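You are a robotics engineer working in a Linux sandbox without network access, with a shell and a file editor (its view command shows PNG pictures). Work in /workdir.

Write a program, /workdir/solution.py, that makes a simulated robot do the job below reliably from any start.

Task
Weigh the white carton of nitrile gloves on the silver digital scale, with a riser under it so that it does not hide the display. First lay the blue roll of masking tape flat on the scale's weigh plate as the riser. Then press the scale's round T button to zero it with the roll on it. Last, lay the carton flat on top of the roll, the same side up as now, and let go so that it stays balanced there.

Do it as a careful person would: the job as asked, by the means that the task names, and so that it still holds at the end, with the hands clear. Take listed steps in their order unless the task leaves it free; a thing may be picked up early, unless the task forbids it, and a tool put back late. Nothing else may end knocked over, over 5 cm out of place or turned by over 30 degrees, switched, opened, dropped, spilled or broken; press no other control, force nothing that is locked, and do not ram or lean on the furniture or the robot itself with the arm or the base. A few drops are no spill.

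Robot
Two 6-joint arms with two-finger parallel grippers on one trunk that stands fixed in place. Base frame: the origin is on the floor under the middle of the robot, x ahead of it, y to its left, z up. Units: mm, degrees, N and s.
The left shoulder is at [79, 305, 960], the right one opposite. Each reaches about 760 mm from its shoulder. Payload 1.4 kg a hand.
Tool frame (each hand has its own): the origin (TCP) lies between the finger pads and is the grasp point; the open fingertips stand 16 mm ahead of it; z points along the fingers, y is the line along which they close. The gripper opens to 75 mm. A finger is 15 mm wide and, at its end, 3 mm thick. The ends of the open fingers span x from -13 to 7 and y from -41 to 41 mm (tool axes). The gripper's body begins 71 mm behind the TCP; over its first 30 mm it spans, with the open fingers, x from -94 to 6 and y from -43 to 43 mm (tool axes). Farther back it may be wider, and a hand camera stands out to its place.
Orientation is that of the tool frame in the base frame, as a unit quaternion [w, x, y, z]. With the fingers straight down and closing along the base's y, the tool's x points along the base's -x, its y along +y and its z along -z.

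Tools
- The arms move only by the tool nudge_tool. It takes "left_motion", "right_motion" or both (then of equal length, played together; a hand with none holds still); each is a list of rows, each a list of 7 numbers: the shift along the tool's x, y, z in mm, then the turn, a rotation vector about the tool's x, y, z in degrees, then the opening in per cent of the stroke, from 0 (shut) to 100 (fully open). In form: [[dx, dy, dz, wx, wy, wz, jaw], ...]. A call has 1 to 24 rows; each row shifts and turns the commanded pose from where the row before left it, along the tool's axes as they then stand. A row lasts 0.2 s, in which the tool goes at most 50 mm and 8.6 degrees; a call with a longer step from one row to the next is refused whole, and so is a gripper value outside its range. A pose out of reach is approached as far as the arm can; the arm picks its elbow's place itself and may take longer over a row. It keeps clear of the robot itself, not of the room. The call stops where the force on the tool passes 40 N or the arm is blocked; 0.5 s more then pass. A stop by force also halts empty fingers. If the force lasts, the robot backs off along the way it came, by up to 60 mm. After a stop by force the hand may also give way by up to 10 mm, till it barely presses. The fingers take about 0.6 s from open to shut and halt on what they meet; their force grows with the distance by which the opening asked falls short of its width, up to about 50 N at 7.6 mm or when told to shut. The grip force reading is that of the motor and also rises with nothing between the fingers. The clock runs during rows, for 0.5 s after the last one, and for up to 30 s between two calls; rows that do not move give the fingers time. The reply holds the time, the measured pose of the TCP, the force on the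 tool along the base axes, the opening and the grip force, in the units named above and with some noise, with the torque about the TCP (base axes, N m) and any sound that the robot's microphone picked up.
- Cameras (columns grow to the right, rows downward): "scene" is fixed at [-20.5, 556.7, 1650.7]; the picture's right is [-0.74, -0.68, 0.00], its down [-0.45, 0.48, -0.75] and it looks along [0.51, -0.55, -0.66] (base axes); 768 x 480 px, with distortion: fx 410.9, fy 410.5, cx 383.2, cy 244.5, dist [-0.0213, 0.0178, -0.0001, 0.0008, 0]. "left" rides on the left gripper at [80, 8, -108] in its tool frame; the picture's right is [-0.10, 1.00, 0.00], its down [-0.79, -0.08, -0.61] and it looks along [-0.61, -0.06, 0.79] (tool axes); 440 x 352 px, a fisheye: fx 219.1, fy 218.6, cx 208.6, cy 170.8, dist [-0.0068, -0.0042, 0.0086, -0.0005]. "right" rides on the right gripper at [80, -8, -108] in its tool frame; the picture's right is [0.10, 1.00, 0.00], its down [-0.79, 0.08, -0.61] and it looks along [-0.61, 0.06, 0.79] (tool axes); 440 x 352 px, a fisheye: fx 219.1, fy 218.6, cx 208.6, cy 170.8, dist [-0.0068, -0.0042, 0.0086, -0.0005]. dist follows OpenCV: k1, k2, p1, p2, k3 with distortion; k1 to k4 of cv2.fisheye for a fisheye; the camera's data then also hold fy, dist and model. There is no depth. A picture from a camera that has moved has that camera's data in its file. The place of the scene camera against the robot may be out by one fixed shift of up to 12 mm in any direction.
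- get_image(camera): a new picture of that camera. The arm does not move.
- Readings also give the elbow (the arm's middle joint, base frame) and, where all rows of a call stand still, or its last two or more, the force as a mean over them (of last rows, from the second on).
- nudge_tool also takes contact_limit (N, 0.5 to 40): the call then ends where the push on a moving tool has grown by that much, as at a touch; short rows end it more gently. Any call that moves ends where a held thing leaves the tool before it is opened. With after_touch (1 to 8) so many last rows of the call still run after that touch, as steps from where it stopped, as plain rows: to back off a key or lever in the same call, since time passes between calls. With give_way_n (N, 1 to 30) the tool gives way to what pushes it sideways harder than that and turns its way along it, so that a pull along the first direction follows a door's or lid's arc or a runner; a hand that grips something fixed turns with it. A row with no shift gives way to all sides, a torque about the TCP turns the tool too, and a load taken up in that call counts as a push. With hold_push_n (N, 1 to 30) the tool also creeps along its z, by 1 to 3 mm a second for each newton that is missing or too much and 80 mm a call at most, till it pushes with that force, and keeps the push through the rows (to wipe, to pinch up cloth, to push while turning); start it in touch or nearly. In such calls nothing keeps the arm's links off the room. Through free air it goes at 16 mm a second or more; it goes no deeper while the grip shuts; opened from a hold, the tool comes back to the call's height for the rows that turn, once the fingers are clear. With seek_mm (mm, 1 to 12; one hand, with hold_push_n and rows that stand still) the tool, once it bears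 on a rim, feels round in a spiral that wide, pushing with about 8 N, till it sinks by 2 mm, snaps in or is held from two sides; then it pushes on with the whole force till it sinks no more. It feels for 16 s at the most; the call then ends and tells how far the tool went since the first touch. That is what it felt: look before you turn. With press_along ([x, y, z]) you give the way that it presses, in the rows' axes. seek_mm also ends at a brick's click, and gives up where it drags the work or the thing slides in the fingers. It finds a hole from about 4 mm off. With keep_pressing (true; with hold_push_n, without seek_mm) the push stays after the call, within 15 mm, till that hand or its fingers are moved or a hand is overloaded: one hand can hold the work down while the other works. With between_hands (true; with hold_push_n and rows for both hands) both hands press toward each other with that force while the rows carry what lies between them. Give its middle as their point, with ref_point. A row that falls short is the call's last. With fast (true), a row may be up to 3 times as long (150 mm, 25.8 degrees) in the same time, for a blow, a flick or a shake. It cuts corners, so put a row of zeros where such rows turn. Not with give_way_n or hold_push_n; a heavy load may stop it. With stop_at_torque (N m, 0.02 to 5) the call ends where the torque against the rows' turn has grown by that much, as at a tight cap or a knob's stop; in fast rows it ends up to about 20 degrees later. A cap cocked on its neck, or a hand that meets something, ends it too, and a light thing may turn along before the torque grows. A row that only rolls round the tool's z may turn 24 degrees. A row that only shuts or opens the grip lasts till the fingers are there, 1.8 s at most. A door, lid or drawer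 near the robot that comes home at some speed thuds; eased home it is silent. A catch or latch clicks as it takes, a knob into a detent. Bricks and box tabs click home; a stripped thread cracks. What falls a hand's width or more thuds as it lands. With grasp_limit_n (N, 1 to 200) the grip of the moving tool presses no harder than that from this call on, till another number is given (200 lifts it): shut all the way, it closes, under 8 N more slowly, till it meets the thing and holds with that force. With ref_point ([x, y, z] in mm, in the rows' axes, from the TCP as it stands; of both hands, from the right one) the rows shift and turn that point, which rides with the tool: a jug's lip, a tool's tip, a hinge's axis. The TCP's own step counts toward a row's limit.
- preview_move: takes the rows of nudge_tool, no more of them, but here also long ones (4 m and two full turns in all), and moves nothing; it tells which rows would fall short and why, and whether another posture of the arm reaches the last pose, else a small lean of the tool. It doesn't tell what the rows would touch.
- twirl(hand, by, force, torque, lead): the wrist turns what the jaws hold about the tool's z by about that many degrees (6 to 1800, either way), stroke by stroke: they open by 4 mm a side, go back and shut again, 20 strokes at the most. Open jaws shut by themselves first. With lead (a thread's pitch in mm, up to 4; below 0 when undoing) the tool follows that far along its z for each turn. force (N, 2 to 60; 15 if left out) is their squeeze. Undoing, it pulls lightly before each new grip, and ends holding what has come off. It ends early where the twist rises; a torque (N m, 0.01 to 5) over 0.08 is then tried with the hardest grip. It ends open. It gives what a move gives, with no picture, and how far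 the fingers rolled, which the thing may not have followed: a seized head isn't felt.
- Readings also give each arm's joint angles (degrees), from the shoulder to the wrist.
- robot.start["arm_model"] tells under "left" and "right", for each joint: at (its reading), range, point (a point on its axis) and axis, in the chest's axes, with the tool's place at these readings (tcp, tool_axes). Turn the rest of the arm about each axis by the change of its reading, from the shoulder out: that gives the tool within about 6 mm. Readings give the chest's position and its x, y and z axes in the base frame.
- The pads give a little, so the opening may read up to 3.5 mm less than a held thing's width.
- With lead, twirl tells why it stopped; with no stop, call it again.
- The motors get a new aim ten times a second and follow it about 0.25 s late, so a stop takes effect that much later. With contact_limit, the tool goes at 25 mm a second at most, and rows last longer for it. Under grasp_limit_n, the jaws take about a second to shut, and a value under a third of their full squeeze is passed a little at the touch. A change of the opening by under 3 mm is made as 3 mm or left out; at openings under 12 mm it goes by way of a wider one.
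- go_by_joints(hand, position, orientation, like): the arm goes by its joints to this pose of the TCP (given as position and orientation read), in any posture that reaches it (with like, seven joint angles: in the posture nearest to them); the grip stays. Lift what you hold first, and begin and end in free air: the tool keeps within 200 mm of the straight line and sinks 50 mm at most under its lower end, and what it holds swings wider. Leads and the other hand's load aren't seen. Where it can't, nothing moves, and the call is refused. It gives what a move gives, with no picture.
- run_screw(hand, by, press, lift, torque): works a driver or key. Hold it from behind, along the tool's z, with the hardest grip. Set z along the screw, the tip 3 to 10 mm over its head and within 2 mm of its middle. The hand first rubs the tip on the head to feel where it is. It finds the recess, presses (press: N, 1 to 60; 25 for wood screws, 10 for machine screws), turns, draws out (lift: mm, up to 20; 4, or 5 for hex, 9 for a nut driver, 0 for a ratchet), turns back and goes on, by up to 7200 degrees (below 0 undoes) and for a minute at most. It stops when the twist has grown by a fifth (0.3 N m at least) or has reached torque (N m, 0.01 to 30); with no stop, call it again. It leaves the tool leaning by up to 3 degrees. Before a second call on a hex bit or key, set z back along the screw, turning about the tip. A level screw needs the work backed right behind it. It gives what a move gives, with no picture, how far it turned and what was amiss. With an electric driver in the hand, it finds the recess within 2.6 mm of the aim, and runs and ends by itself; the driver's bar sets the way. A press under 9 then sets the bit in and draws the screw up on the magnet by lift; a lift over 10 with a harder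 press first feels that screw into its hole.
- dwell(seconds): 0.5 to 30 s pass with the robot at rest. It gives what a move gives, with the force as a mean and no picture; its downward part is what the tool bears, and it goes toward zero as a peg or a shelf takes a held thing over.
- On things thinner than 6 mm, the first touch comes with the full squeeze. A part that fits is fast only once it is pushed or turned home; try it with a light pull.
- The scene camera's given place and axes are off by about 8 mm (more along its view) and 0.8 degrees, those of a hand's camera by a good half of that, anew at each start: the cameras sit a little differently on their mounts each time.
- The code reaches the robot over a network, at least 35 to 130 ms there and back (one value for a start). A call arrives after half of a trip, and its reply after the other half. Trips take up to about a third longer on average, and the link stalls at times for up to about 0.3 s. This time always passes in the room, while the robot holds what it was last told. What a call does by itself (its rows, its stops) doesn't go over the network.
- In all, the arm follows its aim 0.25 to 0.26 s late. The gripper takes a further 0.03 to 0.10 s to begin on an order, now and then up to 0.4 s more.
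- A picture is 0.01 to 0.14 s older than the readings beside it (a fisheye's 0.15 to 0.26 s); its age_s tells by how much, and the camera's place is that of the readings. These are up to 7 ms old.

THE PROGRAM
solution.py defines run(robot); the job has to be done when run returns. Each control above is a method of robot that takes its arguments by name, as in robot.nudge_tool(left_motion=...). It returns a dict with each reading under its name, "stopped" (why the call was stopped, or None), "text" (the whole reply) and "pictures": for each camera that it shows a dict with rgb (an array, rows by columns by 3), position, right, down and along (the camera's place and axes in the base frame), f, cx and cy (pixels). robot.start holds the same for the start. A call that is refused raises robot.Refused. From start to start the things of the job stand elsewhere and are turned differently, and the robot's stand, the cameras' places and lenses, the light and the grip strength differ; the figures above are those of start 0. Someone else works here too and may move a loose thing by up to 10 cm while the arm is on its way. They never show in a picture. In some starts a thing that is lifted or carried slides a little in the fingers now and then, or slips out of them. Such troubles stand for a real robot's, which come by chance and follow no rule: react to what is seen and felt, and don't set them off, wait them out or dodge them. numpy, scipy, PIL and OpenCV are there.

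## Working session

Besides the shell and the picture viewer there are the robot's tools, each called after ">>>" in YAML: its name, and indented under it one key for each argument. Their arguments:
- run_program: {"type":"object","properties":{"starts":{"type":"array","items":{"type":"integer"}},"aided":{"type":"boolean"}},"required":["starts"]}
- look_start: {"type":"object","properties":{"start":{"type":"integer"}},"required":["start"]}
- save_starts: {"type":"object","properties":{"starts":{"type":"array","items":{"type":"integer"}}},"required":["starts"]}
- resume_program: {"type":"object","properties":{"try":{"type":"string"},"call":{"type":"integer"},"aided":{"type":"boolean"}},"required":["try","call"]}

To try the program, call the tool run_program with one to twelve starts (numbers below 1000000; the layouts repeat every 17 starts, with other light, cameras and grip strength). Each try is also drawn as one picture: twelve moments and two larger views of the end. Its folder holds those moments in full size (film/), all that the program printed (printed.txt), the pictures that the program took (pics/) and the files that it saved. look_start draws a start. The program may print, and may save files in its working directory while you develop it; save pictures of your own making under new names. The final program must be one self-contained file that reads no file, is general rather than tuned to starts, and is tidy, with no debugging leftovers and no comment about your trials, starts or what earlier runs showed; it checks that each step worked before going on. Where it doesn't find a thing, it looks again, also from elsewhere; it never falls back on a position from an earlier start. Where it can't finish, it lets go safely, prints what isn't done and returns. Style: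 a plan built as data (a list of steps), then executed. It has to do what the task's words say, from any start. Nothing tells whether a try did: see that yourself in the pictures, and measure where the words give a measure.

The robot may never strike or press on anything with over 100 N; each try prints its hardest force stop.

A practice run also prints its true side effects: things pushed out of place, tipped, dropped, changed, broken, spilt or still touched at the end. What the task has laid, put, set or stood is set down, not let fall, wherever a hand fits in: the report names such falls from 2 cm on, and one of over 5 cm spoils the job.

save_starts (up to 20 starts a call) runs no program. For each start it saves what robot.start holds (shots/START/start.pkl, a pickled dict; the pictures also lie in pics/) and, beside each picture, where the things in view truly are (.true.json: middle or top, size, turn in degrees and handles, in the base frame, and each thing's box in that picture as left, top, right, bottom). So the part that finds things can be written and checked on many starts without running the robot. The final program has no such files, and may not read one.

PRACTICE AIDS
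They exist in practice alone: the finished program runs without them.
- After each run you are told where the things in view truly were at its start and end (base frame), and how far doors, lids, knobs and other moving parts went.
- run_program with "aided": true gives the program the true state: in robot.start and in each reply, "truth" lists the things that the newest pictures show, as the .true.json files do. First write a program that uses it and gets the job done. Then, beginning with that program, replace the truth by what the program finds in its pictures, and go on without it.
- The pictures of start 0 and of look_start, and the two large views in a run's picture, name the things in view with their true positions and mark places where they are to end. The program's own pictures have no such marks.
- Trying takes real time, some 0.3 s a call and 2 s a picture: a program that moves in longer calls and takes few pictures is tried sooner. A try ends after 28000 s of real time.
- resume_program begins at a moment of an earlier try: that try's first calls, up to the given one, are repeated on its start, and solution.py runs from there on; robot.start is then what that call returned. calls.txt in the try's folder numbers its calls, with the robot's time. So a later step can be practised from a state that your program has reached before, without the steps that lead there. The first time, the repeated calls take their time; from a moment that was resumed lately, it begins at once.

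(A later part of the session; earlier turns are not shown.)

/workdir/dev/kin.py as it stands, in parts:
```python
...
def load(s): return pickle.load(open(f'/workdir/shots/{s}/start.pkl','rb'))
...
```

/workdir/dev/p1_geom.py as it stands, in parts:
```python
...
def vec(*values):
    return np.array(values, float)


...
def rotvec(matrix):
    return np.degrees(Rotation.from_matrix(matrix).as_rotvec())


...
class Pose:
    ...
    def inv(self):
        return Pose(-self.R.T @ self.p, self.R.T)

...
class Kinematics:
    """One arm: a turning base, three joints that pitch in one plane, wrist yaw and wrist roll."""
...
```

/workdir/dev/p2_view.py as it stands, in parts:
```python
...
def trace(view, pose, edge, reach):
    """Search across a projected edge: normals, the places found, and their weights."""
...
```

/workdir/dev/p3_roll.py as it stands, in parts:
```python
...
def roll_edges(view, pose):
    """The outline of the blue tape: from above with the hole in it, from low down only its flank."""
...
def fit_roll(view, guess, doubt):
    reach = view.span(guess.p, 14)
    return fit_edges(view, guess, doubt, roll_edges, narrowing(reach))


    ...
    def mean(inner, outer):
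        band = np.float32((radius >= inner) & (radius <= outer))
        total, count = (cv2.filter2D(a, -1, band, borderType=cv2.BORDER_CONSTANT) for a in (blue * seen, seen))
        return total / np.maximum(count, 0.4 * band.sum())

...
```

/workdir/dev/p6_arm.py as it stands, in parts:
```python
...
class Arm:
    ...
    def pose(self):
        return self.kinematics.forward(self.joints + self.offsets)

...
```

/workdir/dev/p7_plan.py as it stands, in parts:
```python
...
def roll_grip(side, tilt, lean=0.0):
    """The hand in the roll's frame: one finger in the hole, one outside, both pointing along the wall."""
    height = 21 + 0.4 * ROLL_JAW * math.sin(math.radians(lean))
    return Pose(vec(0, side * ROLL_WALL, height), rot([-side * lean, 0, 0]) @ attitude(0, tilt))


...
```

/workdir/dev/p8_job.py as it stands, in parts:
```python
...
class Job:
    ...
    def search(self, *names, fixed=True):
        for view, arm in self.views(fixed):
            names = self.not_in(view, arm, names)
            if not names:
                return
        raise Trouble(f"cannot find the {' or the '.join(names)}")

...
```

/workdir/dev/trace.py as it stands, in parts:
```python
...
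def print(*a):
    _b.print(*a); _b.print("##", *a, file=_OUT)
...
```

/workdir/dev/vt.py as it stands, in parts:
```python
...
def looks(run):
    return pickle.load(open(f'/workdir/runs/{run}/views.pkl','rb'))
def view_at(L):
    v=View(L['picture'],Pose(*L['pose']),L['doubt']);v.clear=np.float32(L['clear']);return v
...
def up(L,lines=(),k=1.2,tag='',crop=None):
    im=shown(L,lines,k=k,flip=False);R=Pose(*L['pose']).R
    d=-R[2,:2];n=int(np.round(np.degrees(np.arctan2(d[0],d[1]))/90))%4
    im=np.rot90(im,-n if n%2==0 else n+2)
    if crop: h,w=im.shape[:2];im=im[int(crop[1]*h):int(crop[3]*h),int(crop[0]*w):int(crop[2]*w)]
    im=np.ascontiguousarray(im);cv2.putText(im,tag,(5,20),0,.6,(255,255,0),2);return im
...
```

```bash
cd /workdir/dev; cat > m1.py <<'EOF'
from vt import *
np.set_printoptions(precision=1,suppress=True,linewidth=200)
k=Kinematics(load(0),'left');print(k.range.T,k.rest,np.abs(k.links),np.angle(k.links,deg=True))
rows=[]
for f in sorted(glob.glob('/workdir/runs/0[23]*/moves.pkl')):
    for m in pickle.load(open(f,'rb')):
        if m['weight']<2: rows.append((f.split('/')[-2],m))
big=[(r,m) for r,m in rows if np.abs(m['miss']).max()>1.5]
print(len(rows),len(big))
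for r,m in big: print(r,round(m['t']),'aim',m['aim'],'miss',m['miss'])
E=np.array([[m['aim'][2],np.abs(m['miss']).max()] for r,m in rows])
for lo in range(0,60,4):
    s=E[(E[:,0]>=lo)&(E[:,0]<lo+4)]
    if len(s): print(lo,len(s),s[:,1].mean().round(2),s[:,1].max().round(1))
print(E[:,0].min(),E[:,0].max())
EOF
python3 m1.py
```

```text
[[-148.  -88.    2.  -88.    2. -118.]
 [ 173.  118.  175.   88.  178.  118.]] [-15.4   7.  118.3  55.6  90.3 -15.9] [264.  252.2  74. ] [ 83.  -21.5 -90.8]
3616 132
020_start17 66 aim [32.5 40.9 46.9 64.9 89.8 -0.1] miss [ 0.   1.3 -1.8  0.7 -0.2 -0.1]
020_start19 70 aim [32.3 56.1 26.2 47.6 97.8  2.9] miss [-0.   0.9 -1.5  0.1  0.2 -0.1]
020_start19 118 aim [20.4 53.2 35.4 53.1 87.5 -4.6] miss [-0.   0.9 -1.7  0.5 -0.1  0. ]
020_start19 126 aim [23.3 53.4 28.3 60.9 96.2  3.4] miss [-0.1 -0.7  1.8 -1.1  0.3  0.3]
020_start19 201 aim [35.3 73.1 15.9 -3.1 81.6 88. ] miss [ 0.   2.2 -4.9  2.6  0.3 -0.1]
020_start19 204 aim [35.2 73.3 15.8 -3.2 81.3 87.5] miss [-0.   1.6 -3.5  1.9  0.   0. ]
020_start19 208 aim [36.3 73.4 16.  -5.3 82.7 88. ] miss [-0.   0.8 -3.1  3.5  0.1 -0.1]
020_start19 211 aim [36.3 71.8 16.  -3.8 81.9 87.6] miss [-0.   1.5 -2.3  1.2  0.2 -0.2]
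020_start19 213 aim [35.9 73.5 16.  -3.9 81.6 87.6] miss [ 0.   0.8 -2.1  1.7  0.  -0. ]
020_start19 315 aim [ 38.2  34.   87.6 -29.7 158.4 -91.9] miss [ 0.  -0.4  0.6 -1.7 -0.1 -0. ]
020_start21 15 aim [31.4 34.7 36.  79.  91.1 -0.6] miss [ 0.  -1.1  1.8 -1.1 -0.1 -0.1]
020_start21 35 aim [28.8 51.2 30.6 60.9 87.7 -5.8] miss [ 0.   1.1 -2.3  1.4  0.2 -0.1]
020_start21 38 aim [28.6 51.4 33.5 57.7 87.9 -5.1] miss [ 0.  -0.  -1.6  0.   0.1  0.1]
020_start23 44 aim [16.8 53.  30.2 60.1 93.1  7.5] miss [ 0.  -1.8  2.5 -1.7  0.1 -0.3]
020_start23 45 aim [16.8 55.3 29.  59.1 93.5  7. ] miss [-0.  -1.1  1.9 -1.2  0.  -0.3]
020_start23 56 aim [20.2 20.6 55.9 77.7 88.   2.1] miss [ 0.   0.  -1.8  0.3  0.   0.1]
020_start23 112 aim [17.1 52.8 30.3 60.  94.5  8.9] miss [ 0.1 -2.6  4.1 -2.6  0.1 -0. ]
020_start23 114 aim [17.1 53.2 32.4 56.7 94.7  8.9] miss [ 0.  -1.   2.2 -0.7  0.2 -0. ]
020_start24 56 aim [44.8 52.3 22.9 79.8 88.  -0. ] miss [ 0.1 -0.8  1.8 -0.9 -0.1 -0.1]
020_start24 67 aim [44.4 50.2 27.6 77.5 87.8 -0.6] miss [ 0.   1.  -1.8  1.   0.1  0. ]
021_start26 61 aim [ 15.5  51.3  38.4  42.2 101.6  28.6] miss [-0.1 -0.6  1.7 -0.8  0.3  0.1]
021_start26 76 aim [29.6 55.7 28.7 46.2 89.4  8. ] miss [ 0.   1.  -1.8 -0.   0.1  0.1]
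021_start26 80 aim [29.5 56.4 27.9 46.1 89.1  8.3] miss [ 0.  -1.1  2.7 -1.4  0.   0.1]
021_start26 114 aim [17.9 48.2 45.2 49.  85.7 -5.1] miss [-0.   1.2 -2.3  0.2 -0.  -0. ]
021_start26 125 aim [19.  46.4 45.4 48.4 87.1 -4.1] miss [-0.   0.6 -2.2  1.2 -0.4 -0. ]
021_start27 64 aim [45.2 47.1 32.  69.7 89.5 -0.4] miss [ 0.  -0.4  1.6 -1.   0.   0. ]
021_start28 45 aim [24.8 52.2 32.9 47.2 84.9 -1.9] miss [-0.  -0.4  1.5 -0.4 -0.  -0.1]
021_start28 46 aim [24.9 51.9 34.2 46.9 84.9 -1.9] miss [ 0.   1.2 -1.9  1.3  0.   0. ]
021_start31 30 aim [ 16.2  50.5  39.2  39.8 111.3  38.3] miss [-0.1 -0.8  2.  -0.8 -0.1 -0. ]
021_start31 73 aim [25.8 51.4 34.5 46.8 93.5  6.4] miss [-0.   0.9 -1.8  1.7  0.3  0.3]
021_start31 80 aim [25.  49.3 34.9 46.1 92.3  6.3] miss [-0.  -0.5  1.8 -0.6  0.1  0. ]
021_start31 87 aim [ 7.4 58.1 23.4 49.9 85.3 -1.3] miss [-0.1  0.7 -1.1  1.6  0.  -0.1]
021_start33 45 aim [17.4 62.1 23.3 35.7 84.1 -3.4] miss [-0.   0.6 -2.3  0.   0.  -0. ]
021_start33 46 aim [17.4 62.1 23.  35.8 84.1 -3.3] miss [-0.   0.9 -2.4  1.3 -0.  -0. ]
022_start28 42 aim [26.3 52.9 30.6 53.5 92.3  6.9] miss [-0.   1.1 -2.1  1.4  0.3  0.4]
022_start28 43 aim [26.5 55.  28.8 53.3 92.7  6.6] miss [-0.   0.9 -1.5  0.5  0.3  0. ]
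022_start30 41 aim [16.4 54.5 24.3 61.  88.2 -4.5] miss [-0.1  1.2 -2.5  1.6  0.3 -0.1]
022_start32 59 aim [41.6 52.4 25.9 75.5 87.6  2.6] miss [-0.   1.4 -2.3  0.7 -0.  -0.3]
023_start34 45 aim [18.2 48.9 35.6 57.7 88.4 -4.5] miss [ 0.1 -1.3  3.9 -2.   0.  -0.1]
023_start34 63 aim [33.2 58.1 13.8 85.9 89.1 -1.9] miss [-0.1  0.7 -1.8  0.8  0.1 -0. ]
023_start34 64 aim [33.2 58.1 13.8 86.7 89.1 -1.9] miss [-0.1  3.  -7.6  3.4  0.  -0. ]
023_start34 65 aim [33.3 57.1 13.8 85.9 89.7 -1.9] miss [-0.   3.8 -8.3  4.3 -0.3 -0. ]
023_start34 66 aim [33.2 58.2 13.8 86.7 89.2 -1.9] miss [-0.1  1.5 -3.1  0.8 -0.1 -0. ]
023_start34 68 aim [32.8 59.4 13.8 84.9 88.8 -2.5] miss [-0.1  2.4 -4.7  2.5 -0.1 -0. ]
023_start34 71 aim [32.8 53.  26.3 78.4 88.6 -2.6] miss [-0.  -0.6  2.  -1.1  0.1 -0.1]
023_start34 81 aim [32.7 39.7 34.8 83.2 88.5 -2.6] miss [-0.   0.7 -2.1  0.7  0.   0. ]
023_start36 56 aim [31.6 55.3 24.  50.4 98.2  2.8] miss [ 0.   0.   3.  -1.8 -0.   0. ]
023_start36 57 aim [32.  56.4 24.7 50.2 98.2  2.6] miss [-0.1 -0.   1.8 -1.2 -0.   0. ]
023_start36 76 aim [45.9 58.  15.7 66.8 94.7 -1.1] miss [ 0.   1.7 -5.5  2.   0.2  0.2]
023_start36 78 aim [45.9 56.9 15.5 65.8 94.7 -1.2] miss [ 0.   0.4 -2.8  1.3 -0.2 -0.1]
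023_start36 82 aim [46.1 53.1 27.6 56.9 96.3 -1.5] miss [ 0.   0.1 -2.3  1.2  0.   0.1]
023_start36 83 aim [46.1 53.1 27.6 56.9 96.3 -1.2] miss [ 0.   0.7 -2.7  1.7  0.   0. ]
023_start36 84 aim [46.1 53.1 27.6 56.9 96.2 -1.2] miss [ 0.1  0.7 -2.7  1.7  0.   0. ]
023_start36 94 aim [46.1 51.8 28.6 57.  96.7 -1.2] miss [ 0.   1.5 -2.2  2.   0.  -0.1]
023_start36 96 aim [46.  34.4 47.2 55.3 96.7 -1.1] miss [ 0.   1.  -1.5  1.1  0.   0.2]
023_start36 99 aim [35.7 23.3 50.4 69.2 96.  -1.6] miss [ 0.4  0.9 -1.7  1.1  0.3  0.4]
023_start36 107 aim [-22.2 -26.4 118.7  45.1  95.5  -1.4] miss [ 0.2  1.5 -1.5  1.3  0.4  0. ]
023_start36 321 aim [30.8 42.8 50.7 41.8 93.1  0.6] miss [ 0.1  0.9 -2.4  1.1 -0.1 -0.1]
023_start36 333 aim [25.6 28.8 43.  78.6 89.1 -3. ] miss [-0.  -0.9  1.5 -0.4 -0.2 -0. ]
023_start36 368 aim [32.4 32.2 38.8 72.7 96.  -1.8] miss [-0.1  1.3 -2.3  1.8 -0.5 -0. ]
023_start41 141 aim [-44.7  -4.9 139.2 -43.8  25.7  90.3] miss [-0.3  0.2  0.5 -1.8 -0.5  0.8]
024_start40 29 aim [-14.2  43.2  48.3  51.7  85.1  -2. ] miss [-0.   1.2 -1.9  0.9 -0.1  0. ]
024_start40 38 aim [-13.   42.6  45.4  54.   85.8  -0.6] miss [-0.1 -1.1  1.7 -1.2 -0.1  0. ]
024_start40 43 aim [15.2 37.3 57.  48.8 86.1 -0.4] miss [ 0.1  0.6 -2.1  1.1  0.2 -0. ]
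024_start45 47 aim [24.1 55.2 29.3 50.5 83.  -0.6] miss [-0.   0.8 -1.5  1.2 -0.6 -0.1]
024_start45 49 aim [24.1 61.5 19.3 55.2 82.8 -0.8] miss [ 0.   1.6 -3.1  1.5  0.2 -0. ]
024_start51 61 aim [33.  43.8 42.  67.4 89.  -1.6] miss [ 0.  -0.9  1.7 -0.  -0.2 -0. ]
024_start51 62 aim [33.  42.1 43.1 66.7 89.  -1.6] miss [ 0.  -0.7  1.5 -0.5  0.   0. ]
025_start57 56 aim [20.2 20.8 55.9 77.5 88.   1.9] miss [ 0.2  0.3 -1.5  0.6 -0.   0. ]
025_start60 51 aim [ 33.4  59.2  22.7  52.7 104.1  11.7] miss [ 0.  -1.1  2.6 -1.5  0.4  0.3]
025_start61 38 aim [31.3 40.4 48.4 54.2 88.7 -2.6] miss [ 0.2 -1.2  2.6 -1.7  0.2 -0.1]
025_start61 72 aim [33.8 31.7 39.  78.6 89.9 -0.8] miss [-0.1 -1.6  2.5 -1.  -0.1  0. ]
025_start62 46 aim [26.1 59.4 20.2 57.6 91.8  7.8] miss [-0.1  1.5 -2.8  1.5  0.4  0.3]
025_start62 48 aim [26.1 58.3 25.7 52.6 91.9  7.7] miss [-0.   1.6 -4.3  3.1  0.4  0.2]
025_start64 21 aim [23.  31.3 40.6 77.6 89.7  0.3] miss [-0.1  1.4 -2.4  1.   0.  -0. ]
025_start64 41 aim [17.4 35.7 57.4 43.6 87.1 -2.9] miss [-0.1 -0.7  1.6 -1.2 -0.4 -0.1]
025_start65 22 aim [36.5 30.  42.3 77.3 90.6 -0.4] miss [ 0.1 -0.9  1.6 -0.9  0.  -0. ]
025_start65 48 aim [24.7 59.3 13.8 63.2 94.3  7.5] miss [ 0.2  1.3 -2.5  1.5  0.  -0.3]
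025_start65 81 aim [29.7 38.  55.2 36.9 87.9  2.3] miss [ 0.3 -0.9  1.6 -0.2 -0.2 -0. ]
025_start65 89 aim [ 7.1 58.7 21.  51.3 84.6 -1.4] miss [-0.1  1.4 -0.9  2.8 -0.1 -0.1]
025_start67 50 aim [17.3 62.4 21.4 36.4 84.  -2.6] miss [-0.1 -0.8  2.3 -0.2 -0.2 -0.4]
025_start67 71 aim [31.6 47.4 41.9 42.9 89.3 -0.6] miss [ 0.  -0.7  1.5 -0.9  0.4  0.5]
025_start67 143 aim [16.  60.2 23.4 34.  80.8 -0.9] miss [-0.   1.  -1.6  0.  -0.2  0.2]
025_start68 90 aim [17.4 48.2 38.9 53.1 85.7 -3.5] miss [ 0.  -0.   2.  -1.3  0.2  0. ]
028_start101 43 aim [19.  56.2 30.5 34.1 93.2  5.6] miss [-0.1  0.8 -2.2  1.5 -0.2 -0.4]
028_start101 99 aim [ 21.2  60.2  23.5  39.3 103.3  13.7] miss [-0.1  1.8 -3.8  1.9  0.  -0.1]
028_start101 121 aim [31.1 47.7 41.7 42.6 89.3  1.2] miss [ 0.1 -0.   1.6 -0.6 -0.  -0. ]
028_start66 45 aim [28.8 54.2 24.9 68.1 99.  16. ] miss [ 0.1 -0.9  2.5 -1.4  0.2  0.4]
028_start69 61 aim [28.9 22.6 61.9 67.7 89.2  0. ] miss [ 0.2  0.8 -1.6  0.7  0.2  0.1]
028_start69 74 aim [29.1 35.6 53.6 63.4 89.9  1.3] miss [-0.1  0.8 -1.5  1.5 -0.  -0. ]
028_start70 44 aim [30.3 59.  22.7 47.6 89.  -5.3] miss [ 0.  -0.   1.6  0.3 -0.1  0.1]
028_start72 40 aim [29.2 53.4 26.6 63.4 88.7 -6.1] miss [-0.  -0.8  1.8 -0.8  0.1  0.1]
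028_start84 75 aim [25.8 58.4 26.  36.9 84.7 -3.8] miss [-0.1 -0.5  1.6  0.3 -0.2  0.1]
028_start92 44 aim [28.5 44.9 41.7 57.4 86.3 -3.6] miss [ 0.3  1.2 -2.5  1.7  0.3  0.1]
029_start108 76 aim [16.  51.  32.9 57.  87.7 -2.2] miss [ 0.  -0.7  2.6 -1.4  0.3  0.1]
029_start108 78 aim [16.3 50.  34.6 55.3 88.4 -2.5] miss [-0.1  1.2 -1.7  0.9 -0.1  0.2]
029_start111 52 aim [31.5 58.8 23.5 48.8 95.8  4.4] miss [-0.   0.1  2.8 -1.6 -0.   0. ]
029_start111 54 aim [31.6 60.6 23.5 48.3 95.8  4.3] miss [ 0.  -2.2  3.2 -1.2 -0.   0. ]
029_start111 55 aim [31.5 58.8 23.5 48.3 95.2  4.3] miss [-0.   1.2 -2.7  1.3 -0.3 -0. ]
029_start112 79 aim [33.5 30.7 40.9 77.  89.8 -0.9] miss [-0.1  0.3 -1.7  1.4 -0.  -0.5]
029_start113 48 aim [24.2 53.  34.7 46.4 83.4 -1.1] miss [-0.  -0.   1.9 -1.1 -0.  -0.1]
029_start116 99 aim [17.1 59.  20.2 51.6 92.1  5.4] miss [0.  0.6 0.7 1.5 0.  0.1]
029_start118 45 aim [19.1 58.8 23.7 39.1 92.8  4.9] miss [ 0.  -0.9  4.2 -0.3  0.3 -0.4]
029_start118 46 aim [19.  59.5 25.5 36.7 93.3  4.9] miss [ 0.   0.1 -1.6  2.   0.1  0.1]
029_start135 51 aim [ 20.5  61.3  20.8  42.4 100.   13.8] miss [ 0.1  1.4 -2.7  1.5  0.2 -0. ]
030_start122 56 aim [27.7 22.9 62.7 67.6 87.9  0.8] miss [-0.3  0.  -1.6  0.9  0.1 -0. ]
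030_start123 39 aim [30.9 48.5 34.2 60.8 95.5  4. ] miss [-0.1 -0.7  1.6 -0.8  0.   0.2]
030_start123 42 aim [29.4 53.4 27.1 62.5 89.3 -5.6] miss [-0.   0.6 -2.5  1.4 -0.3 -0.3]
030_start123 43 aim [29.5 53.4 27.1 62.5 89.3 -5.6] miss [ 0.   0.6 -1.7  1.  -0.2 -0.1]
030_start124 66 aim [46.1 32.7 58.9 54.5 88.5  1.6] miss [ 0.2 -0.2  1.6 -1.   0.2  0. ]
030_start125 45 aim [15.  57.2 23.2 62.1 85.4 -1.9] miss [-0.1 -4.3  4.  -3.6 -0.2 -0.2]
030_start125 46 aim [15.  55.5 26.6 58.4 85.3 -1.9] miss [-0.1  1.8 -2.1  1.7  0.1 -0.1]
030_start125 47 aim [15.1 57.  26.1 58.9 85.3 -1.8] miss [-0.   0.7 -1.4  1.5 -0.  -0. ]
030_start125 48 aim [15.  57.6 25.1 60.  85.3 -1.9] miss [-0.1 -2.5  3.6 -2.   0.  -0. ]
030_start125 59 aim [20.1 21.1 55.6 77.8 88.5  2.5] miss [ 0.1  0.7 -3.5  1.2  0.1 -0.1]
030_start126 22 aim [32.9 30.1 43.4 75.9 89.3  0.4] miss [-0.  -0.9  1.9 -0.9 -0.  -0. ]
030_start126 61 aim [11.3 54.5 34.5 53.9 91.5  4.6] miss [-0.   1.7 -2.5  1.3 -0.1  0. ]
030_start126 72 aim [28.  42.8 45.3 54.4 85.7 -4.1] miss [ 0.1  1.  -1.6  1.   0.2  0.1]
030_start130 22 aim [29.3 32.5 39.1 78.8 88.2  0.8] miss [ 0.3 -1.3  2.3 -1.1  0.3  0.2]
030_start130 109 aim [28.9 23.9 49.2 76.2 87.6  1.2] miss [-0.3 -0.5  1.8 -0.9 -0.3  0.2]
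030_start133 74 aim [24.8 49.2 38.9 45.1 84.6 -2.7] miss [-0.2  0.6 -1.6  0.9  0.2 -0. ]
030_start133 95 aim [12.9 29.1 42.2 76.5 88.8  2. ] miss [-0.1 -1.8  2.5 -1.7 -0.3 -0.3]
030_start133 114 aim [23.8 48.6 38.8 37.  89.2 24.6] miss [ 0.  -0.9  1.6 -0.8  0.3  0.4]
030_start133 138 aim [12.2 28.3 43.7 75.7 88.9  2.4] miss [ 0.1  0.7 -1.6  0.6 -0.1  0.1]
030_start133 144 aim [12.7 28.6 45.9 73.3 89.1  2.5] miss [-0.   0.9 -1.5  0.9 -0.   0. ]
030_start134 78 aim [40.8 26.  61.4 60.9 87.3  1.4] miss [ 0.   0.7 -1.7  0.4  0.   0. ]
030_start152 47 aim [19.5 61.3 22.7 37.4 93.3  6. ] miss [-0.1  1.2 -1.6  0.9 -0.   0. ]
030_start152 48 aim [19.5 62.2 21.5 38.1 93.3  6.1] miss [-0.  -1.   2.5 -0.8  0.  -0. ]
030_start152 123 aim [19.1 52.6 30.2 42.8 98.1 28.4] miss [-0.  -0.9  2.8 -0.4 -0.3 -0. ]
030_start152 128 aim [19.6 59.2 28.7 40.1 98.7 29. ] miss [-0.   0.5 -2.   1.7 -0.1 -0.1]
030_start152 132 aim [19.5 51.3 29.2 43.7 98.  29.4] miss [ 0.  -0.7  2.2 -1.7  0.4 -0. ]
030_start152 139 aim [18.4 56.5 30.6 32.2 91.6  7.1] miss [ 0.  -0.2  1.9 -0.5  0.  -0.2]
12 22 2.74 8.3
16 1 3.12 3.1
20 34 1.84 4.3
24 59 1.37 4.3
28 44 1.26 4.1
32 88 0.93 3.9
36 106 0.82 2.5
40 169 0.73 2.5
44 203 0.64 2.3
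48 233 0.64 2.6
52 261 0.6 3.5
56 248 0.53 2.1
13.754318576758848 145.34698581480737
```

```bash
cd /workdir/dev; cat > h1.py <<'EOF'
from vt import *
np.set_printoptions(precision=1,suppress=True,linewidth=200)
cases=[]
for d in sorted(glob.glob('/workdir/runs/0[23]*')):
    run=d.split('/')[-1];take=None;first=False;Ls=None
    for l in open(d+'/trace.txt'):
        t=re.search(r'side=(-?\d).*tilt=(\d+).*lean=(\d+)',l)
        if t: take=tuple(map(int,t.groups()))
        m=re.match(r' grip 0 ([\d.]+)',l)
        if m: first=8<float(m[1])<30
        m=re.match(r'  look #(\d+)',l)
        if m: cur=int(m[1])
        if l.startswith('   held') and first and take:
            Ls=Ls or looks(run);cases.append((run,cur,take,Ls[cur],'NONE' in l));first=False
pickle.dump(cases,open('/tmp/heldcases.pkl','wb'))
ims=[]
for run,i,take,L,none in cases:
    v=view_at(L);g=Pose(*L['tool'])@roll_grip(*take[:2]).inv()
    f=fit_roll(v,g,vec(6,6,6,7,7,.1))
    if none or f.quality<.7:
        print(run,i,take,round(f.quality,2),(g.inv()@f.pose).p,rotvec((g.inv()@f.pose).R))
        ims.append(up(L,[f.pose(e.points) for e in roll_edges(v,f.pose)],k=1.5,tag=f'{run[9:]} {take}',crop=(.15,.35,.9,.85)))
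h=max(i.shape[0] for i in ims);w=max(i.shape[1] for i in ims)
ims=[cv2.copyMakeBorder(i,0,h-i.shape[0],0,w-i.shape[1],0) for i in ims][:12];ims+=[0*ims[0]]*(12-len(ims))
cv2.imwrite('/tmp/d2.png',np.vstack([np.hstack(ims[i:i+3]) for i in (0,3,6,9)])[...,::-1])
EOF
python3 h1.py
```

```text
021_start26 6 (1, 45, 0) 0.53 [-1.7  2.3  3.9] [-1.   1.6 -0. ]
021_start31 6 (1, 49, 16) 0.17 [ 7.1 -0.6 -3.4] [-9.  -4.7 -1.3]
021_start33 6 (1, 45, 0) 0.46 [0.3 2.  1. ] [-0.7  1.8 -0. ]
022_start19 6 (1, 45, 0) 0.66 [-1.7  2.6  3.8] [-1.4 -0.5  0. ]
023_start36 50 (1, 45, 0) 0.55 [ 2.4  0.6 -1.7] [-1.1  1.8 -0. ]
024_start45 6 (1, 45, 0) 0.51 [0.3 1.4 3. ] [-0.7  1.4  0. ]
024_start50 6 (1, 45, 0) 0.59 [-0.1 -0.1  1.9] [-1.   1.6 -0. ]
028_start101 6 (1, 45, 0) 0.4 [ 0.7  0.2 -0.9] [-1.3  3.9 -0. ]
028_start62 6 (1, 45, 0) 0.49 [ 1.3  0.5 -0.1] [-1.4  1.4  0. ]
029_start102 6 (1, 45, 0) 0.52 [-2.6  2.   4.2] [-1.1  2.  -0. ]
029_start116 6 (1, 45, 24) 0.23 [ 2.8 -0.  -3.8] [-7.7 -2.5 -1.1]
029_start135 6 (1, 45, 0) 0.47 [-0.3  2.1  1.6] [ 0.4  2.8 -0. ]
030_start133 6 (1, 45, 24) 0.26 [ 7.1  1.1 -7.7] [-2.6 -3.  -1.3]
030_start133 18 (-1, 49, 16) 0.39 [  7.5  -2.  -12.1] [-3.1 -2.5  0.7]
030_start152 6 (1, 45, 0) 0.47 [-1.3  4.   3.1] [ 0.3  0.7 -0. ]
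```

View /tmp/d2.png

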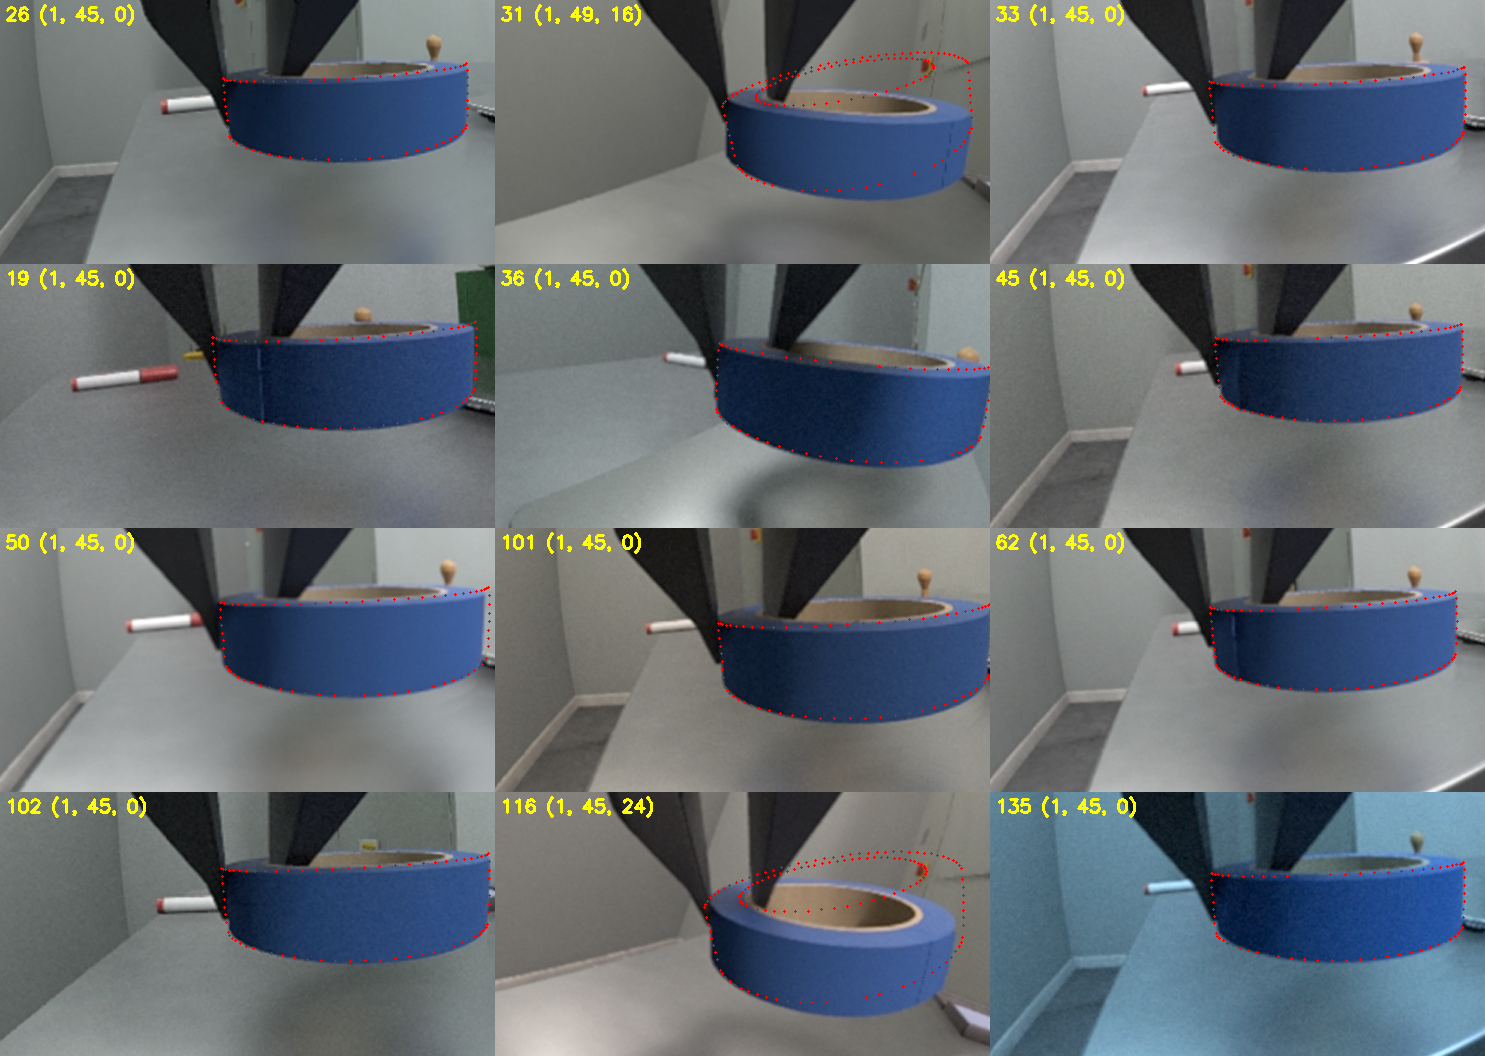

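```bash
cd /workdir/dev; wc -l p*.py; cat build.sh; cat p0_head.py p1_geom.py p2_view.py p3_roll.py
```

```text
    4 p0_head.py
  146 p1_geom.py
  212 p2_view.py
   41 p3_roll.py
   89 p4_scale.py
  128 p5_carton.py
  240 p6_arm.py
  309 p7_plan.py
  625 p8_job.py
   18 pt.py
 1812 total
#!/bin/bash
# dev build (default), skew test rig, or final build
cd /workdir/dev
if [ "$1" = final ]; then cat p[0-8]_*.py | grep -v 'TRACE(' > ../solution.py
elif [ -n "$1" ]; then cat p[0-8]_*.py $1.py trace.py guard.py > ../solution.py
else cat p[0-8]_*.py trace.py guard.py > ../solution.py; fi
python3 -m py_compile ../solution.py && wc -l ../solution.py
"""Weigh the glove carton: roll of tape onto the scale, press T, carton onto the roll.

Units are mm, degrees and N. Poses are in the robot's base frame unless named otherwise.
"""
import math
from dataclasses import dataclass, replace
from itertools import product
from typing import Callable

import cv2
import numpy as np
from scipy import ndimage
from scipy.spatial.transform import Rotation

UP = np.array([0.0, 0.0, 1.0])


# ---------------------------------------------------------------- geometry

def vec(*values):
    return np.array(values, float)


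def unit(v):
    return v / np.linalg.norm(v, axis=-1, keepdims=True)


def rot(rotvec):
    """Rotation matrix of a rotation vector in degrees."""
    return cv2.Rodrigues(np.radians(np.asarray(rotvec, float)))[0]


def rotvec(matrix):
    return np.degrees(Rotation.from_matrix(matrix).as_rotvec())


def rot_z(angle):
    return rot([0, 0, angle])


def heading(v):
    return math.degrees(math.atan2(v[1], v[0]))


def wrap(angle, period=360):
    return (angle + period / 2) % period - period / 2


def angle_about(axis, a, b):
    """Turn about the axis that takes direction a towards direction b."""
    a, b = a - axis * (a @ axis), b - axis * (b @ axis)
    return math.degrees(math.atan2(axis @ np.cross(a, b), a @ b))


def turn_between(a, b):
    """Smallest rotation that takes unit vector a to unit vector b."""
    axis = np.cross(a, b)
    sine = np.linalg.norm(axis)
    return rot(axis / max(sine, 1e-9) * math.degrees(math.atan2(sine, a @ b)))


def flat_distance(a, b):
    return math.hypot(a[0] - b[0], a[1] - b[1])


@dataclass
class Pose:
    p: np.ndarray
    R: np.ndarray

    def __matmul__(self, other):
        return Pose(self.p + self.R @ other.p, self.R @ other.R)

    def __call__(self, points):
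        return np.asarray(points, float) @ self.R.T + self.p

    def inv(self):
        return Pose(-self.R.T @ self.p, self.R.T)

    def shifted(self, shift):
        return Pose(self.p + shift, self.R)

    def turned(self, turn, pivot):
        return Pose(pivot + turn @ (self.p - pivot), turn @ self.R)

    @property
    def yaw(self):
        return heading(self.R[:, 0])


def level(position, yaw=0.0):
    return Pose(np.array(position, float), rot_z(yaw))


def at_level(pose, height):
    return level([*pose.p[:2], height], pose.yaw)


def attitude(azimuth, tilt, roll=0.0):
    """Tool axes with the fingers tilted from straight down towards the azimuth."""
    return rot_z(azimuth) @ rot([0, -tilt, 0]) @ np.diag([-1.0, 1.0, -1.0]) @ rot_z(roll)


class Kinematics:
    """One arm: a turning base, three joints that pitch in one plane, wrist yaw and wrist roll."""

    JOINTS = [0, 1, 3, 4, 5, 6]

    def __init__(self, start, hand):
        model = start["arm_model"][hand]
        chest = Pose(vec(*start["chest position"]), np.array(start["chest axes"], float).T)
        self.rest = vec(*model["at"])[self.JOINTS]
        self.range = np.array(model["range"], float)[self.JOINTS]
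        self.points = chest(model["point"])[self.JOINTS]
        self.axes = unit(np.array(model["axis"], float)[self.JOINTS] @ chest.R.T)
        self.tool = chest @ Pose(vec(*model["tcp"]), rot(rotvec(np.array(model["tool_axes"], float).T)))
        self.base = self.points[0]
        wrist = self.points[5] + self.axes[5] * ((self.points[4] - self.points[5]) @ self.axes[5])
        self.wrist = self.tool.inv()(wrist)
        self.ahead = np.cross(self.axes[1], UP)
        # In the arm's plane a point is the complex number reach + i * height.
        chain = [complex((p - self.base) @ self.ahead, p[2]) for p in (*self.points[1:4], wrist)]
        self.shoulder, self.links = chain[0], np.diff(chain)

    def forward(self, joints):
        pose = level([0, 0, 0])
        for point, axis, angle in zip(self.points, self.axes, joints - self.rest):
            turn = rot(axis * angle)
            pose = pose @ Pose(point - turn @ point, turn)
        return pose @ self.tool

    def inverse(self, pose, offsets=0.0):
        """Joint angles, and the slack: degrees from their readings to a limit, or mm to full stretch."""
        wrist = pose(self.wrist)
        ahead = unit((wrist - self.base) * [1, 1, 0])
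        last = complex(pose.R[:, 2] @ ahead, pose.R[2, 2])
        upper, fore, short = np.abs(self.links)
        span = complex((wrist - self.base) @ ahead, wrist[2]) - short * last / max(abs(last), 1e-9) - self.shoulder
        lift = math.acos(np.clip((upper ** 2 + abs(span) ** 2 - fore ** 2) / (2 * upper * abs(span)), -1, 1))
        first = upper * np.exp(1j * (np.angle(span) + lift))
        pitch = -np.angle(np.array([first, span - first, last]) / self.links, deg=True)
        change = [angle_about(self.axes[0], self.ahead, ahead), *wrap(np.diff(pitch, prepend=0))]
        left = (rot(self.axes[0] * change[0]) @ rot(self.axes[1] * pitch[2])).T @ pose.R @ self.tool.R.T
        change.append(angle_about(self.axes[4], self.axes[5], left @ self.axes[5]))
        left = rot(self.axes[4] * change[4]).T @ left
        change.append(angle_about(self.axes[5], self.axes[4], left @ self.axes[4]))
        joints = self.rest + change
        joints[5] = wrap(joints[5])
        room = np.minimum(joints - offsets - self.range[:, 0], self.range[:, 1] - joints + offsets)
        return joints, min(room.min(), upper + fore - abs(span))


# ---------------------------------------------------------------- the things and the gripper

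BENCH = 940.0
WORK_AREA, WORK_HALF = vec(620, 0, 0), (300, 560)

# The roll's frame lies in the middle of its lower face.
ROLL_RADIUS, ROLL_BLUE_FROM, ROLL_WALL, ROLL_HEIGHT = 56.0, 41.0, 47.0, 25.0

# The scale's frame lies in the middle of its weigh plate, with x away from the display.
PLATE = BENCH + 18
SCALE_MIDDLE, SCALE_HALF, SCALE_CORNER = vec(-18, 0, 0), vec(110, 85), 18.0
DISPLAY, DISPLAY_HALF = vec(-104, 0, 0), vec(12.5, 29)
BUTTON, BUTTON_RADIUS = vec(-104, -55, 2), 9.0

# The carton's frame lies in its middle, with x away from the printed side that faces the robot.
CARTON_HALF = vec(61, 107.5, 33)
BIN_HALF = vec(117.5, 75, 62.5)
BIN_MIDDLE = BENCH + BIN_HALF[2]
CARTON_ON_BIN = BIN_MIDDLE + BIN_HALF[2] + CARTON_HALF[2]

WEIGHTS = {"roll": 1.0, "carton": 4.2}

# A finger in the tool frame, y counted outward from its pad.
FINGER_BACK = np.array([[7, 3, 16], [7, 6.3, -6], [7, 16, -32], [7, 24.5, -52], [7, 24.5, -65]])
FINGER_PAD = np.array([[-4, 0, 15], [-22, 0, -9], [-35, 0, -30], [-44, 0, -46], [-52, 0, -60]], float)
FINGER_FLANK = np.array([[-13, 3, 16], [-24, 6.3, -6], [-48, 16, -32], [-80, 24.5, -52], [-94, 24.5, -65]])
STROKE = 75.0


def polyline(corners, spacing):
    corners = np.asarray(corners, float)
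    run = np.r_[0, np.cumsum(np.linalg.norm(np.diff(corners, axis=0), axis=1))]
    at = np.linspace(0, run[-1], max(2, round(run[-1] / spacing) + 1))
    return np.column_stack([np.interp(at, run, axis) for axis in corners.T])


def arc(centre, radius, first=0.0, last=355.0, count=60):
    angles = np.radians(np.linspace(first, last, count))
    return centre + radius * np.column_stack([np.cos(angles), np.sin(angles), 0 * angles])


def finger(points, side, opening):
    return (points + [0, opening / 2, 0]) * [1, side, 1]


# ---------------------------------------------------------------- pictures

def camera_pose(picture):
    axes = np.array([picture["right"], picture["down"], picture["along"]], float).T
    return Pose(vec(*picture["position"]), rot(rotvec(axes)))


class View:
    """A picture, the place it was taken from, and which of its pixels show the room."""

    def __init__(self, picture, pose, doubt=(25.0, 1.0)):
        self.pose, self.doubt = pose, doubt
        self.focal, self.centre = vec(picture["f"], picture["fy"]), vec(picture["cx"], picture["cy"])
        self.dist, self.fisheye = picture["dist"], picture["model"] == "fisheye"
        red, green, blue = cv2.split(np.asarray(picture["rgb"], np.float32))
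        self.red = red
        self.light = np.log((red + green + blue) / 3 + 12)
        self.blue = (blue - red) / (blue + red + 30)
        self.green = (2 * green - red - blue) / (2 * green + red + blue + 60)
        self.clear = np.zeros_like(red)
        self.clear[1:-1, 1:-1] = 1
        if self.fisheye:
            rows, columns = np.indices(red.shape)
            self.clear[np.hypot(columns - self.centre[0], rows - self.centre[1]) > 240] = 0

    def project(self, points):
        x, y, z = np.moveaxis(self.pose.inv()(points), -1, 0)
        off = np.hypot(x, y) + 1e-9
        angle = np.minimum(np.arctan2(off, z), 1.4 if self.fisheye else 1.1)
        if self.fisheye:
            radius = angle * np.polyval([*self.dist[::-1], 1], angle ** 2)
            return np.stack([x, y], -1) * (radius / off)[..., None] * self.focal + self.centre
        k1, k2, p1, p2, k3 = self.dist
        x, y, square = x * np.tan(angle) / off, y * np.tan(angle) / off, np.tan(angle) ** 2
        gain = np.polyval([k3, k2, k1, 1], square) + 2 * (p1 * y + p2 * x)
        return np.stack([x * gain + p2 * square, y * gain + p1 * square], -1) * self.focal + self.centre

    def hide(self, points, margin=5):
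        """Leave out what lies behind the convex body with these corners."""
        hull = cv2.convexHull(np.round(self.project(points)).astype(np.int32))
        cv2.fillConvexPoly(self.clear, hull, 0)
        cv2.polylines(self.clear, [hull], True, 0, 2 * margin)

    def sample(self, image, points):
        """The image's values at points in space, and whether the points are in sight."""
        pixels = self.project(points)
        return pick(image, pixels), pick(self.clear, pixels) > 0.99

    def rectify(self, image, frame, half, cell):
        """A square-on picture of the frame's xy plane, x along its columns and y along its rows."""
        x, y = grid(half, cell)
        values, seen = self.sample(image, frame(np.stack([x, y, 0 * x], -1)))
        return halved(values), np.float32(halved(seen) > 0.99)

    def span(self, point, size):
        """How many pixels a thing of this size covers at that point."""
        return size * self.focal[0] / np.linalg.norm(point - self.pose.p)

    def at_height(self, point, height):
        """Where the line of sight to the point passes this height."""
        return self.pose.p + (point - self.pose.p) * (height - self.pose.p[2]) / (point[2] - self.pose.p[2])

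    def height_doubt(self, point):
        return math.hypot(self.doubt[0], math.radians(self.doubt[1]) * flat_distance(point, self.pose.p))


def grid(half, cell):
    """Sample points, two by two to a cell, of a rectangle about the origin."""
    return np.meshgrid(*((np.arange(-2 * n, 2 * n + 2) - 0.5) * cell / 2 for n in np.round(vec(*half) / cell)))


def halved(image):
    return cv2.resize(np.float32(image), None, fx=0.5, fy=0.5, interpolation=cv2.INTER_AREA)


def pick(image, pixels):
    grid = np.float32(pixels).reshape(-1, pixels.shape[-2], 2)
    return cv2.remap(image, grid, None, cv2.INTER_LINEAR).reshape(pixels.shape[:-1])


def blur(image, sigma, weight=None):
    if weight is None:
        return cv2.GaussianBlur(image, (0, 0), sigma)
    return blur(image * weight, sigma) / (blur(weight, sigma) + 1e-6)


def peaks(score, frame, cell, count, apart):
    """The places of the highest local maxima of a rectified picture, with their scores."""
    tops = np.argwhere((score == ndimage.maximum_filter(score, 2 * round(apart / cell) + 1)) & (score > 0))
    tops = sorted(tops, key=lambda top: -score[tuple(top)])[:count]
    middle = (np.array(score.shape) - 1) / 2
    return [(frame([*((top - middle) * cell)[::-1], 0]), float(score[tuple(top)])) for top in tops]


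@dataclass
class Sighting:
    pose: Pose
    covariance: np.ndarray
    quality: float


@dataclass
class Edge:
    """A line on a thing. Across it one of the images changes by about 1: upward to its left, if `signed`."""
    images: list
    points: np.ndarray
    signed: bool = True


def twisted(pose, twist):
    return Pose(pose.p + twist[:3], rot(twist[3:]) @ pose.R)


def jacobian(function, at, step=0.2):
    """The function's value and its slopes."""
    slopes = [(function(at + e) - function(at - e)) / (2 * step) for e in step * np.eye(len(at))]
    return function(at), np.column_stack(slopes)


def trace(view, pose, edge, reach):
    """Search across a projected edge: normals, the places found, and their weights."""
    pixels = view.project(pose(edge.points))
    along = unit(np.gradient(pixels, axis=0) + 1e-9)
    normals = np.column_stack([along[:, 1], -along[:, 0]])
    offsets = np.arange(-reach - 1, reach + 1.01, 0.25)
    across = pixels[:, None] + offsets[:, None] * normals[:, None]
    profiles = ndimage.gaussian_filter([pick(image, across) for image in edge.images], (0, 0.7, 1.5), mode="nearest")
    rises = profiles[..., 8:] - profiles[..., :-8]
    rise = rises.max(axis=0) if edge.signed else np.linalg.norm(rises, axis=0)
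    offsets = offsets[4:-4]
    best = np.argmax(rise * np.exp(-0.5 * (offsets / (1.2 * reach)) ** 2), axis=1)
    around = np.abs(offsets - offsets[best, None]) <= 1
    strength = np.max(rise * around, axis=1)
    crest = around * np.maximum(rise - 0.7 * strength[:, None], 0) + 1e-9 * around
    found = pixels + normals * (crest @ offsets / crest.sum(axis=1))[:, None]
    seen = (pick(view.clear, found[:, None] + normals[:, None] * [[-2], [0], [2]]) > 0.99).all(axis=1)
    return normals, found, np.clip(strength, 0, 1) ** 2 * seen, seen


def fit_edges(view, guess, doubt, edges_at, reaches):
    """Move a thing's pose, within `doubt` (three shifts, three turns), till its edges meet the picture's."""
    twist, prior = np.zeros(6), np.diag(1 / np.square(doubt))
    for reach in reaches:
        pose = twisted(guess, twist)
        edges = edges_at(view, pose)
        points = np.vstack([edge.points for edge in edges])
        normals, found, weights, seen = map(np.concatenate, zip(*(trace(view, pose, e, reach) for e in edges)))
        for _ in range(4):
            miss, slope = jacobian(
                lambda t: np.sum((view.project(twisted(guess, t)(points)) - found) * normals, axis=1), twist)
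            trust = weights / (1 + (miss / (0.35 * reach)) ** 2)
            weighted = slope.T * trust / (0.5 * reach) ** 2
            information = weighted @ slope + prior
            twist = twist - np.linalg.solve(information, weighted @ miss + prior @ twist)
    quality = np.sum(weights * (np.abs(miss) < 1)) / max(seen.sum(), 0.45 * len(seen))
    return Sighting(twisted(guess, twist), np.linalg.inv(information), float(quality))


def level_doubt(view, point, turn):
    shift = 2 * view.height_doubt(point) + 30
    return vec(shift, shift, view.height_doubt(point), view.doubt[1], view.doubt[1], turn)


def narrowing(first, last=2.0):
    return [*np.geomspace(max(first, last), last, 4), last]


# ---------------------------------------------------------------- finding the roll

def roll_edges(view, pose):
    """The outline of the blue tape: from above with the hole in it, from low down only its flank."""
    eye = pose.inv()(view.pose.p)
    near = math.degrees(math.acos(min(1.0, ROLL_RADIUS / math.hypot(eye[0], eye[1]))))
    facing, top = heading(eye), ROLL_HEIGHT * UP
    front = arc(0 * UP, ROLL_RADIUS, facing - near + 5, facing + near - 5, 30)
    right, left = arc(0 * UP, ROLL_RADIUS, facing + near, facing - near, 2)
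    lines = [front, polyline([right, right + top], 3)[1:-1], polyline([left + top, left], 3)[1:-1]] * (near > 30)
    if eye[2] > ROLL_HEIGHT + 12:
        lines += [arc(top, ROLL_BLUE_FROM)[::-1], arc(top, ROLL_RADIUS, facing + near + 5, facing - near + 355, 40)]
    else:
        lines.append(front[::-1] + top)
    return [Edge([view.blue / 0.09], line) for line in lines]


def fit_roll(view, guess, doubt):
    reach = view.span(guess.p, 14)
    return fit_edges(view, guess, doubt, roll_edges, narrowing(reach))


def find_roll(view, expected, half):
    """The roll within `half` of its expected place, lying flat or nearly so, or None."""
    cell, top = 4.0, ROLL_HEIGHT * UP
    frame = level(expected + top)
    blue, seen = view.rectify(view.blue, frame, vec(*half) + ROLL_RADIUS, cell)
    radius = cell * np.hypot(*np.mgrid[-20:21, -20:21])

    def mean(inner, outer):
        band = np.float32((radius >= inner) & (radius <= outer))
        total, count = (cv2.filter2D(a, -1, band, borderType=cv2.BORDER_CONSTANT) for a in (blue * seen, seen))
        return total / np.maximum(count, 0.4 * band.sum())

    spare = vec(0, 0, 10, 6, 6, 0) * view.fisheye
    score = mean(ROLL_BLUE_FROM, ROLL_RADIUS) - 0.7 * mean(0, 32) - 0.3 * mean(66, 80)
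    places = [expected] + [place - top for place, value in peaks(score, frame, cell, 3, 30) if value > 0.05]
    found = [fit_roll(view, level(place), level_doubt(view, place, 0.1) + spare) for place in places]
    return max((s for s in found if s.quality > 0.6), key=lambda s: s.quality, default=None)
```

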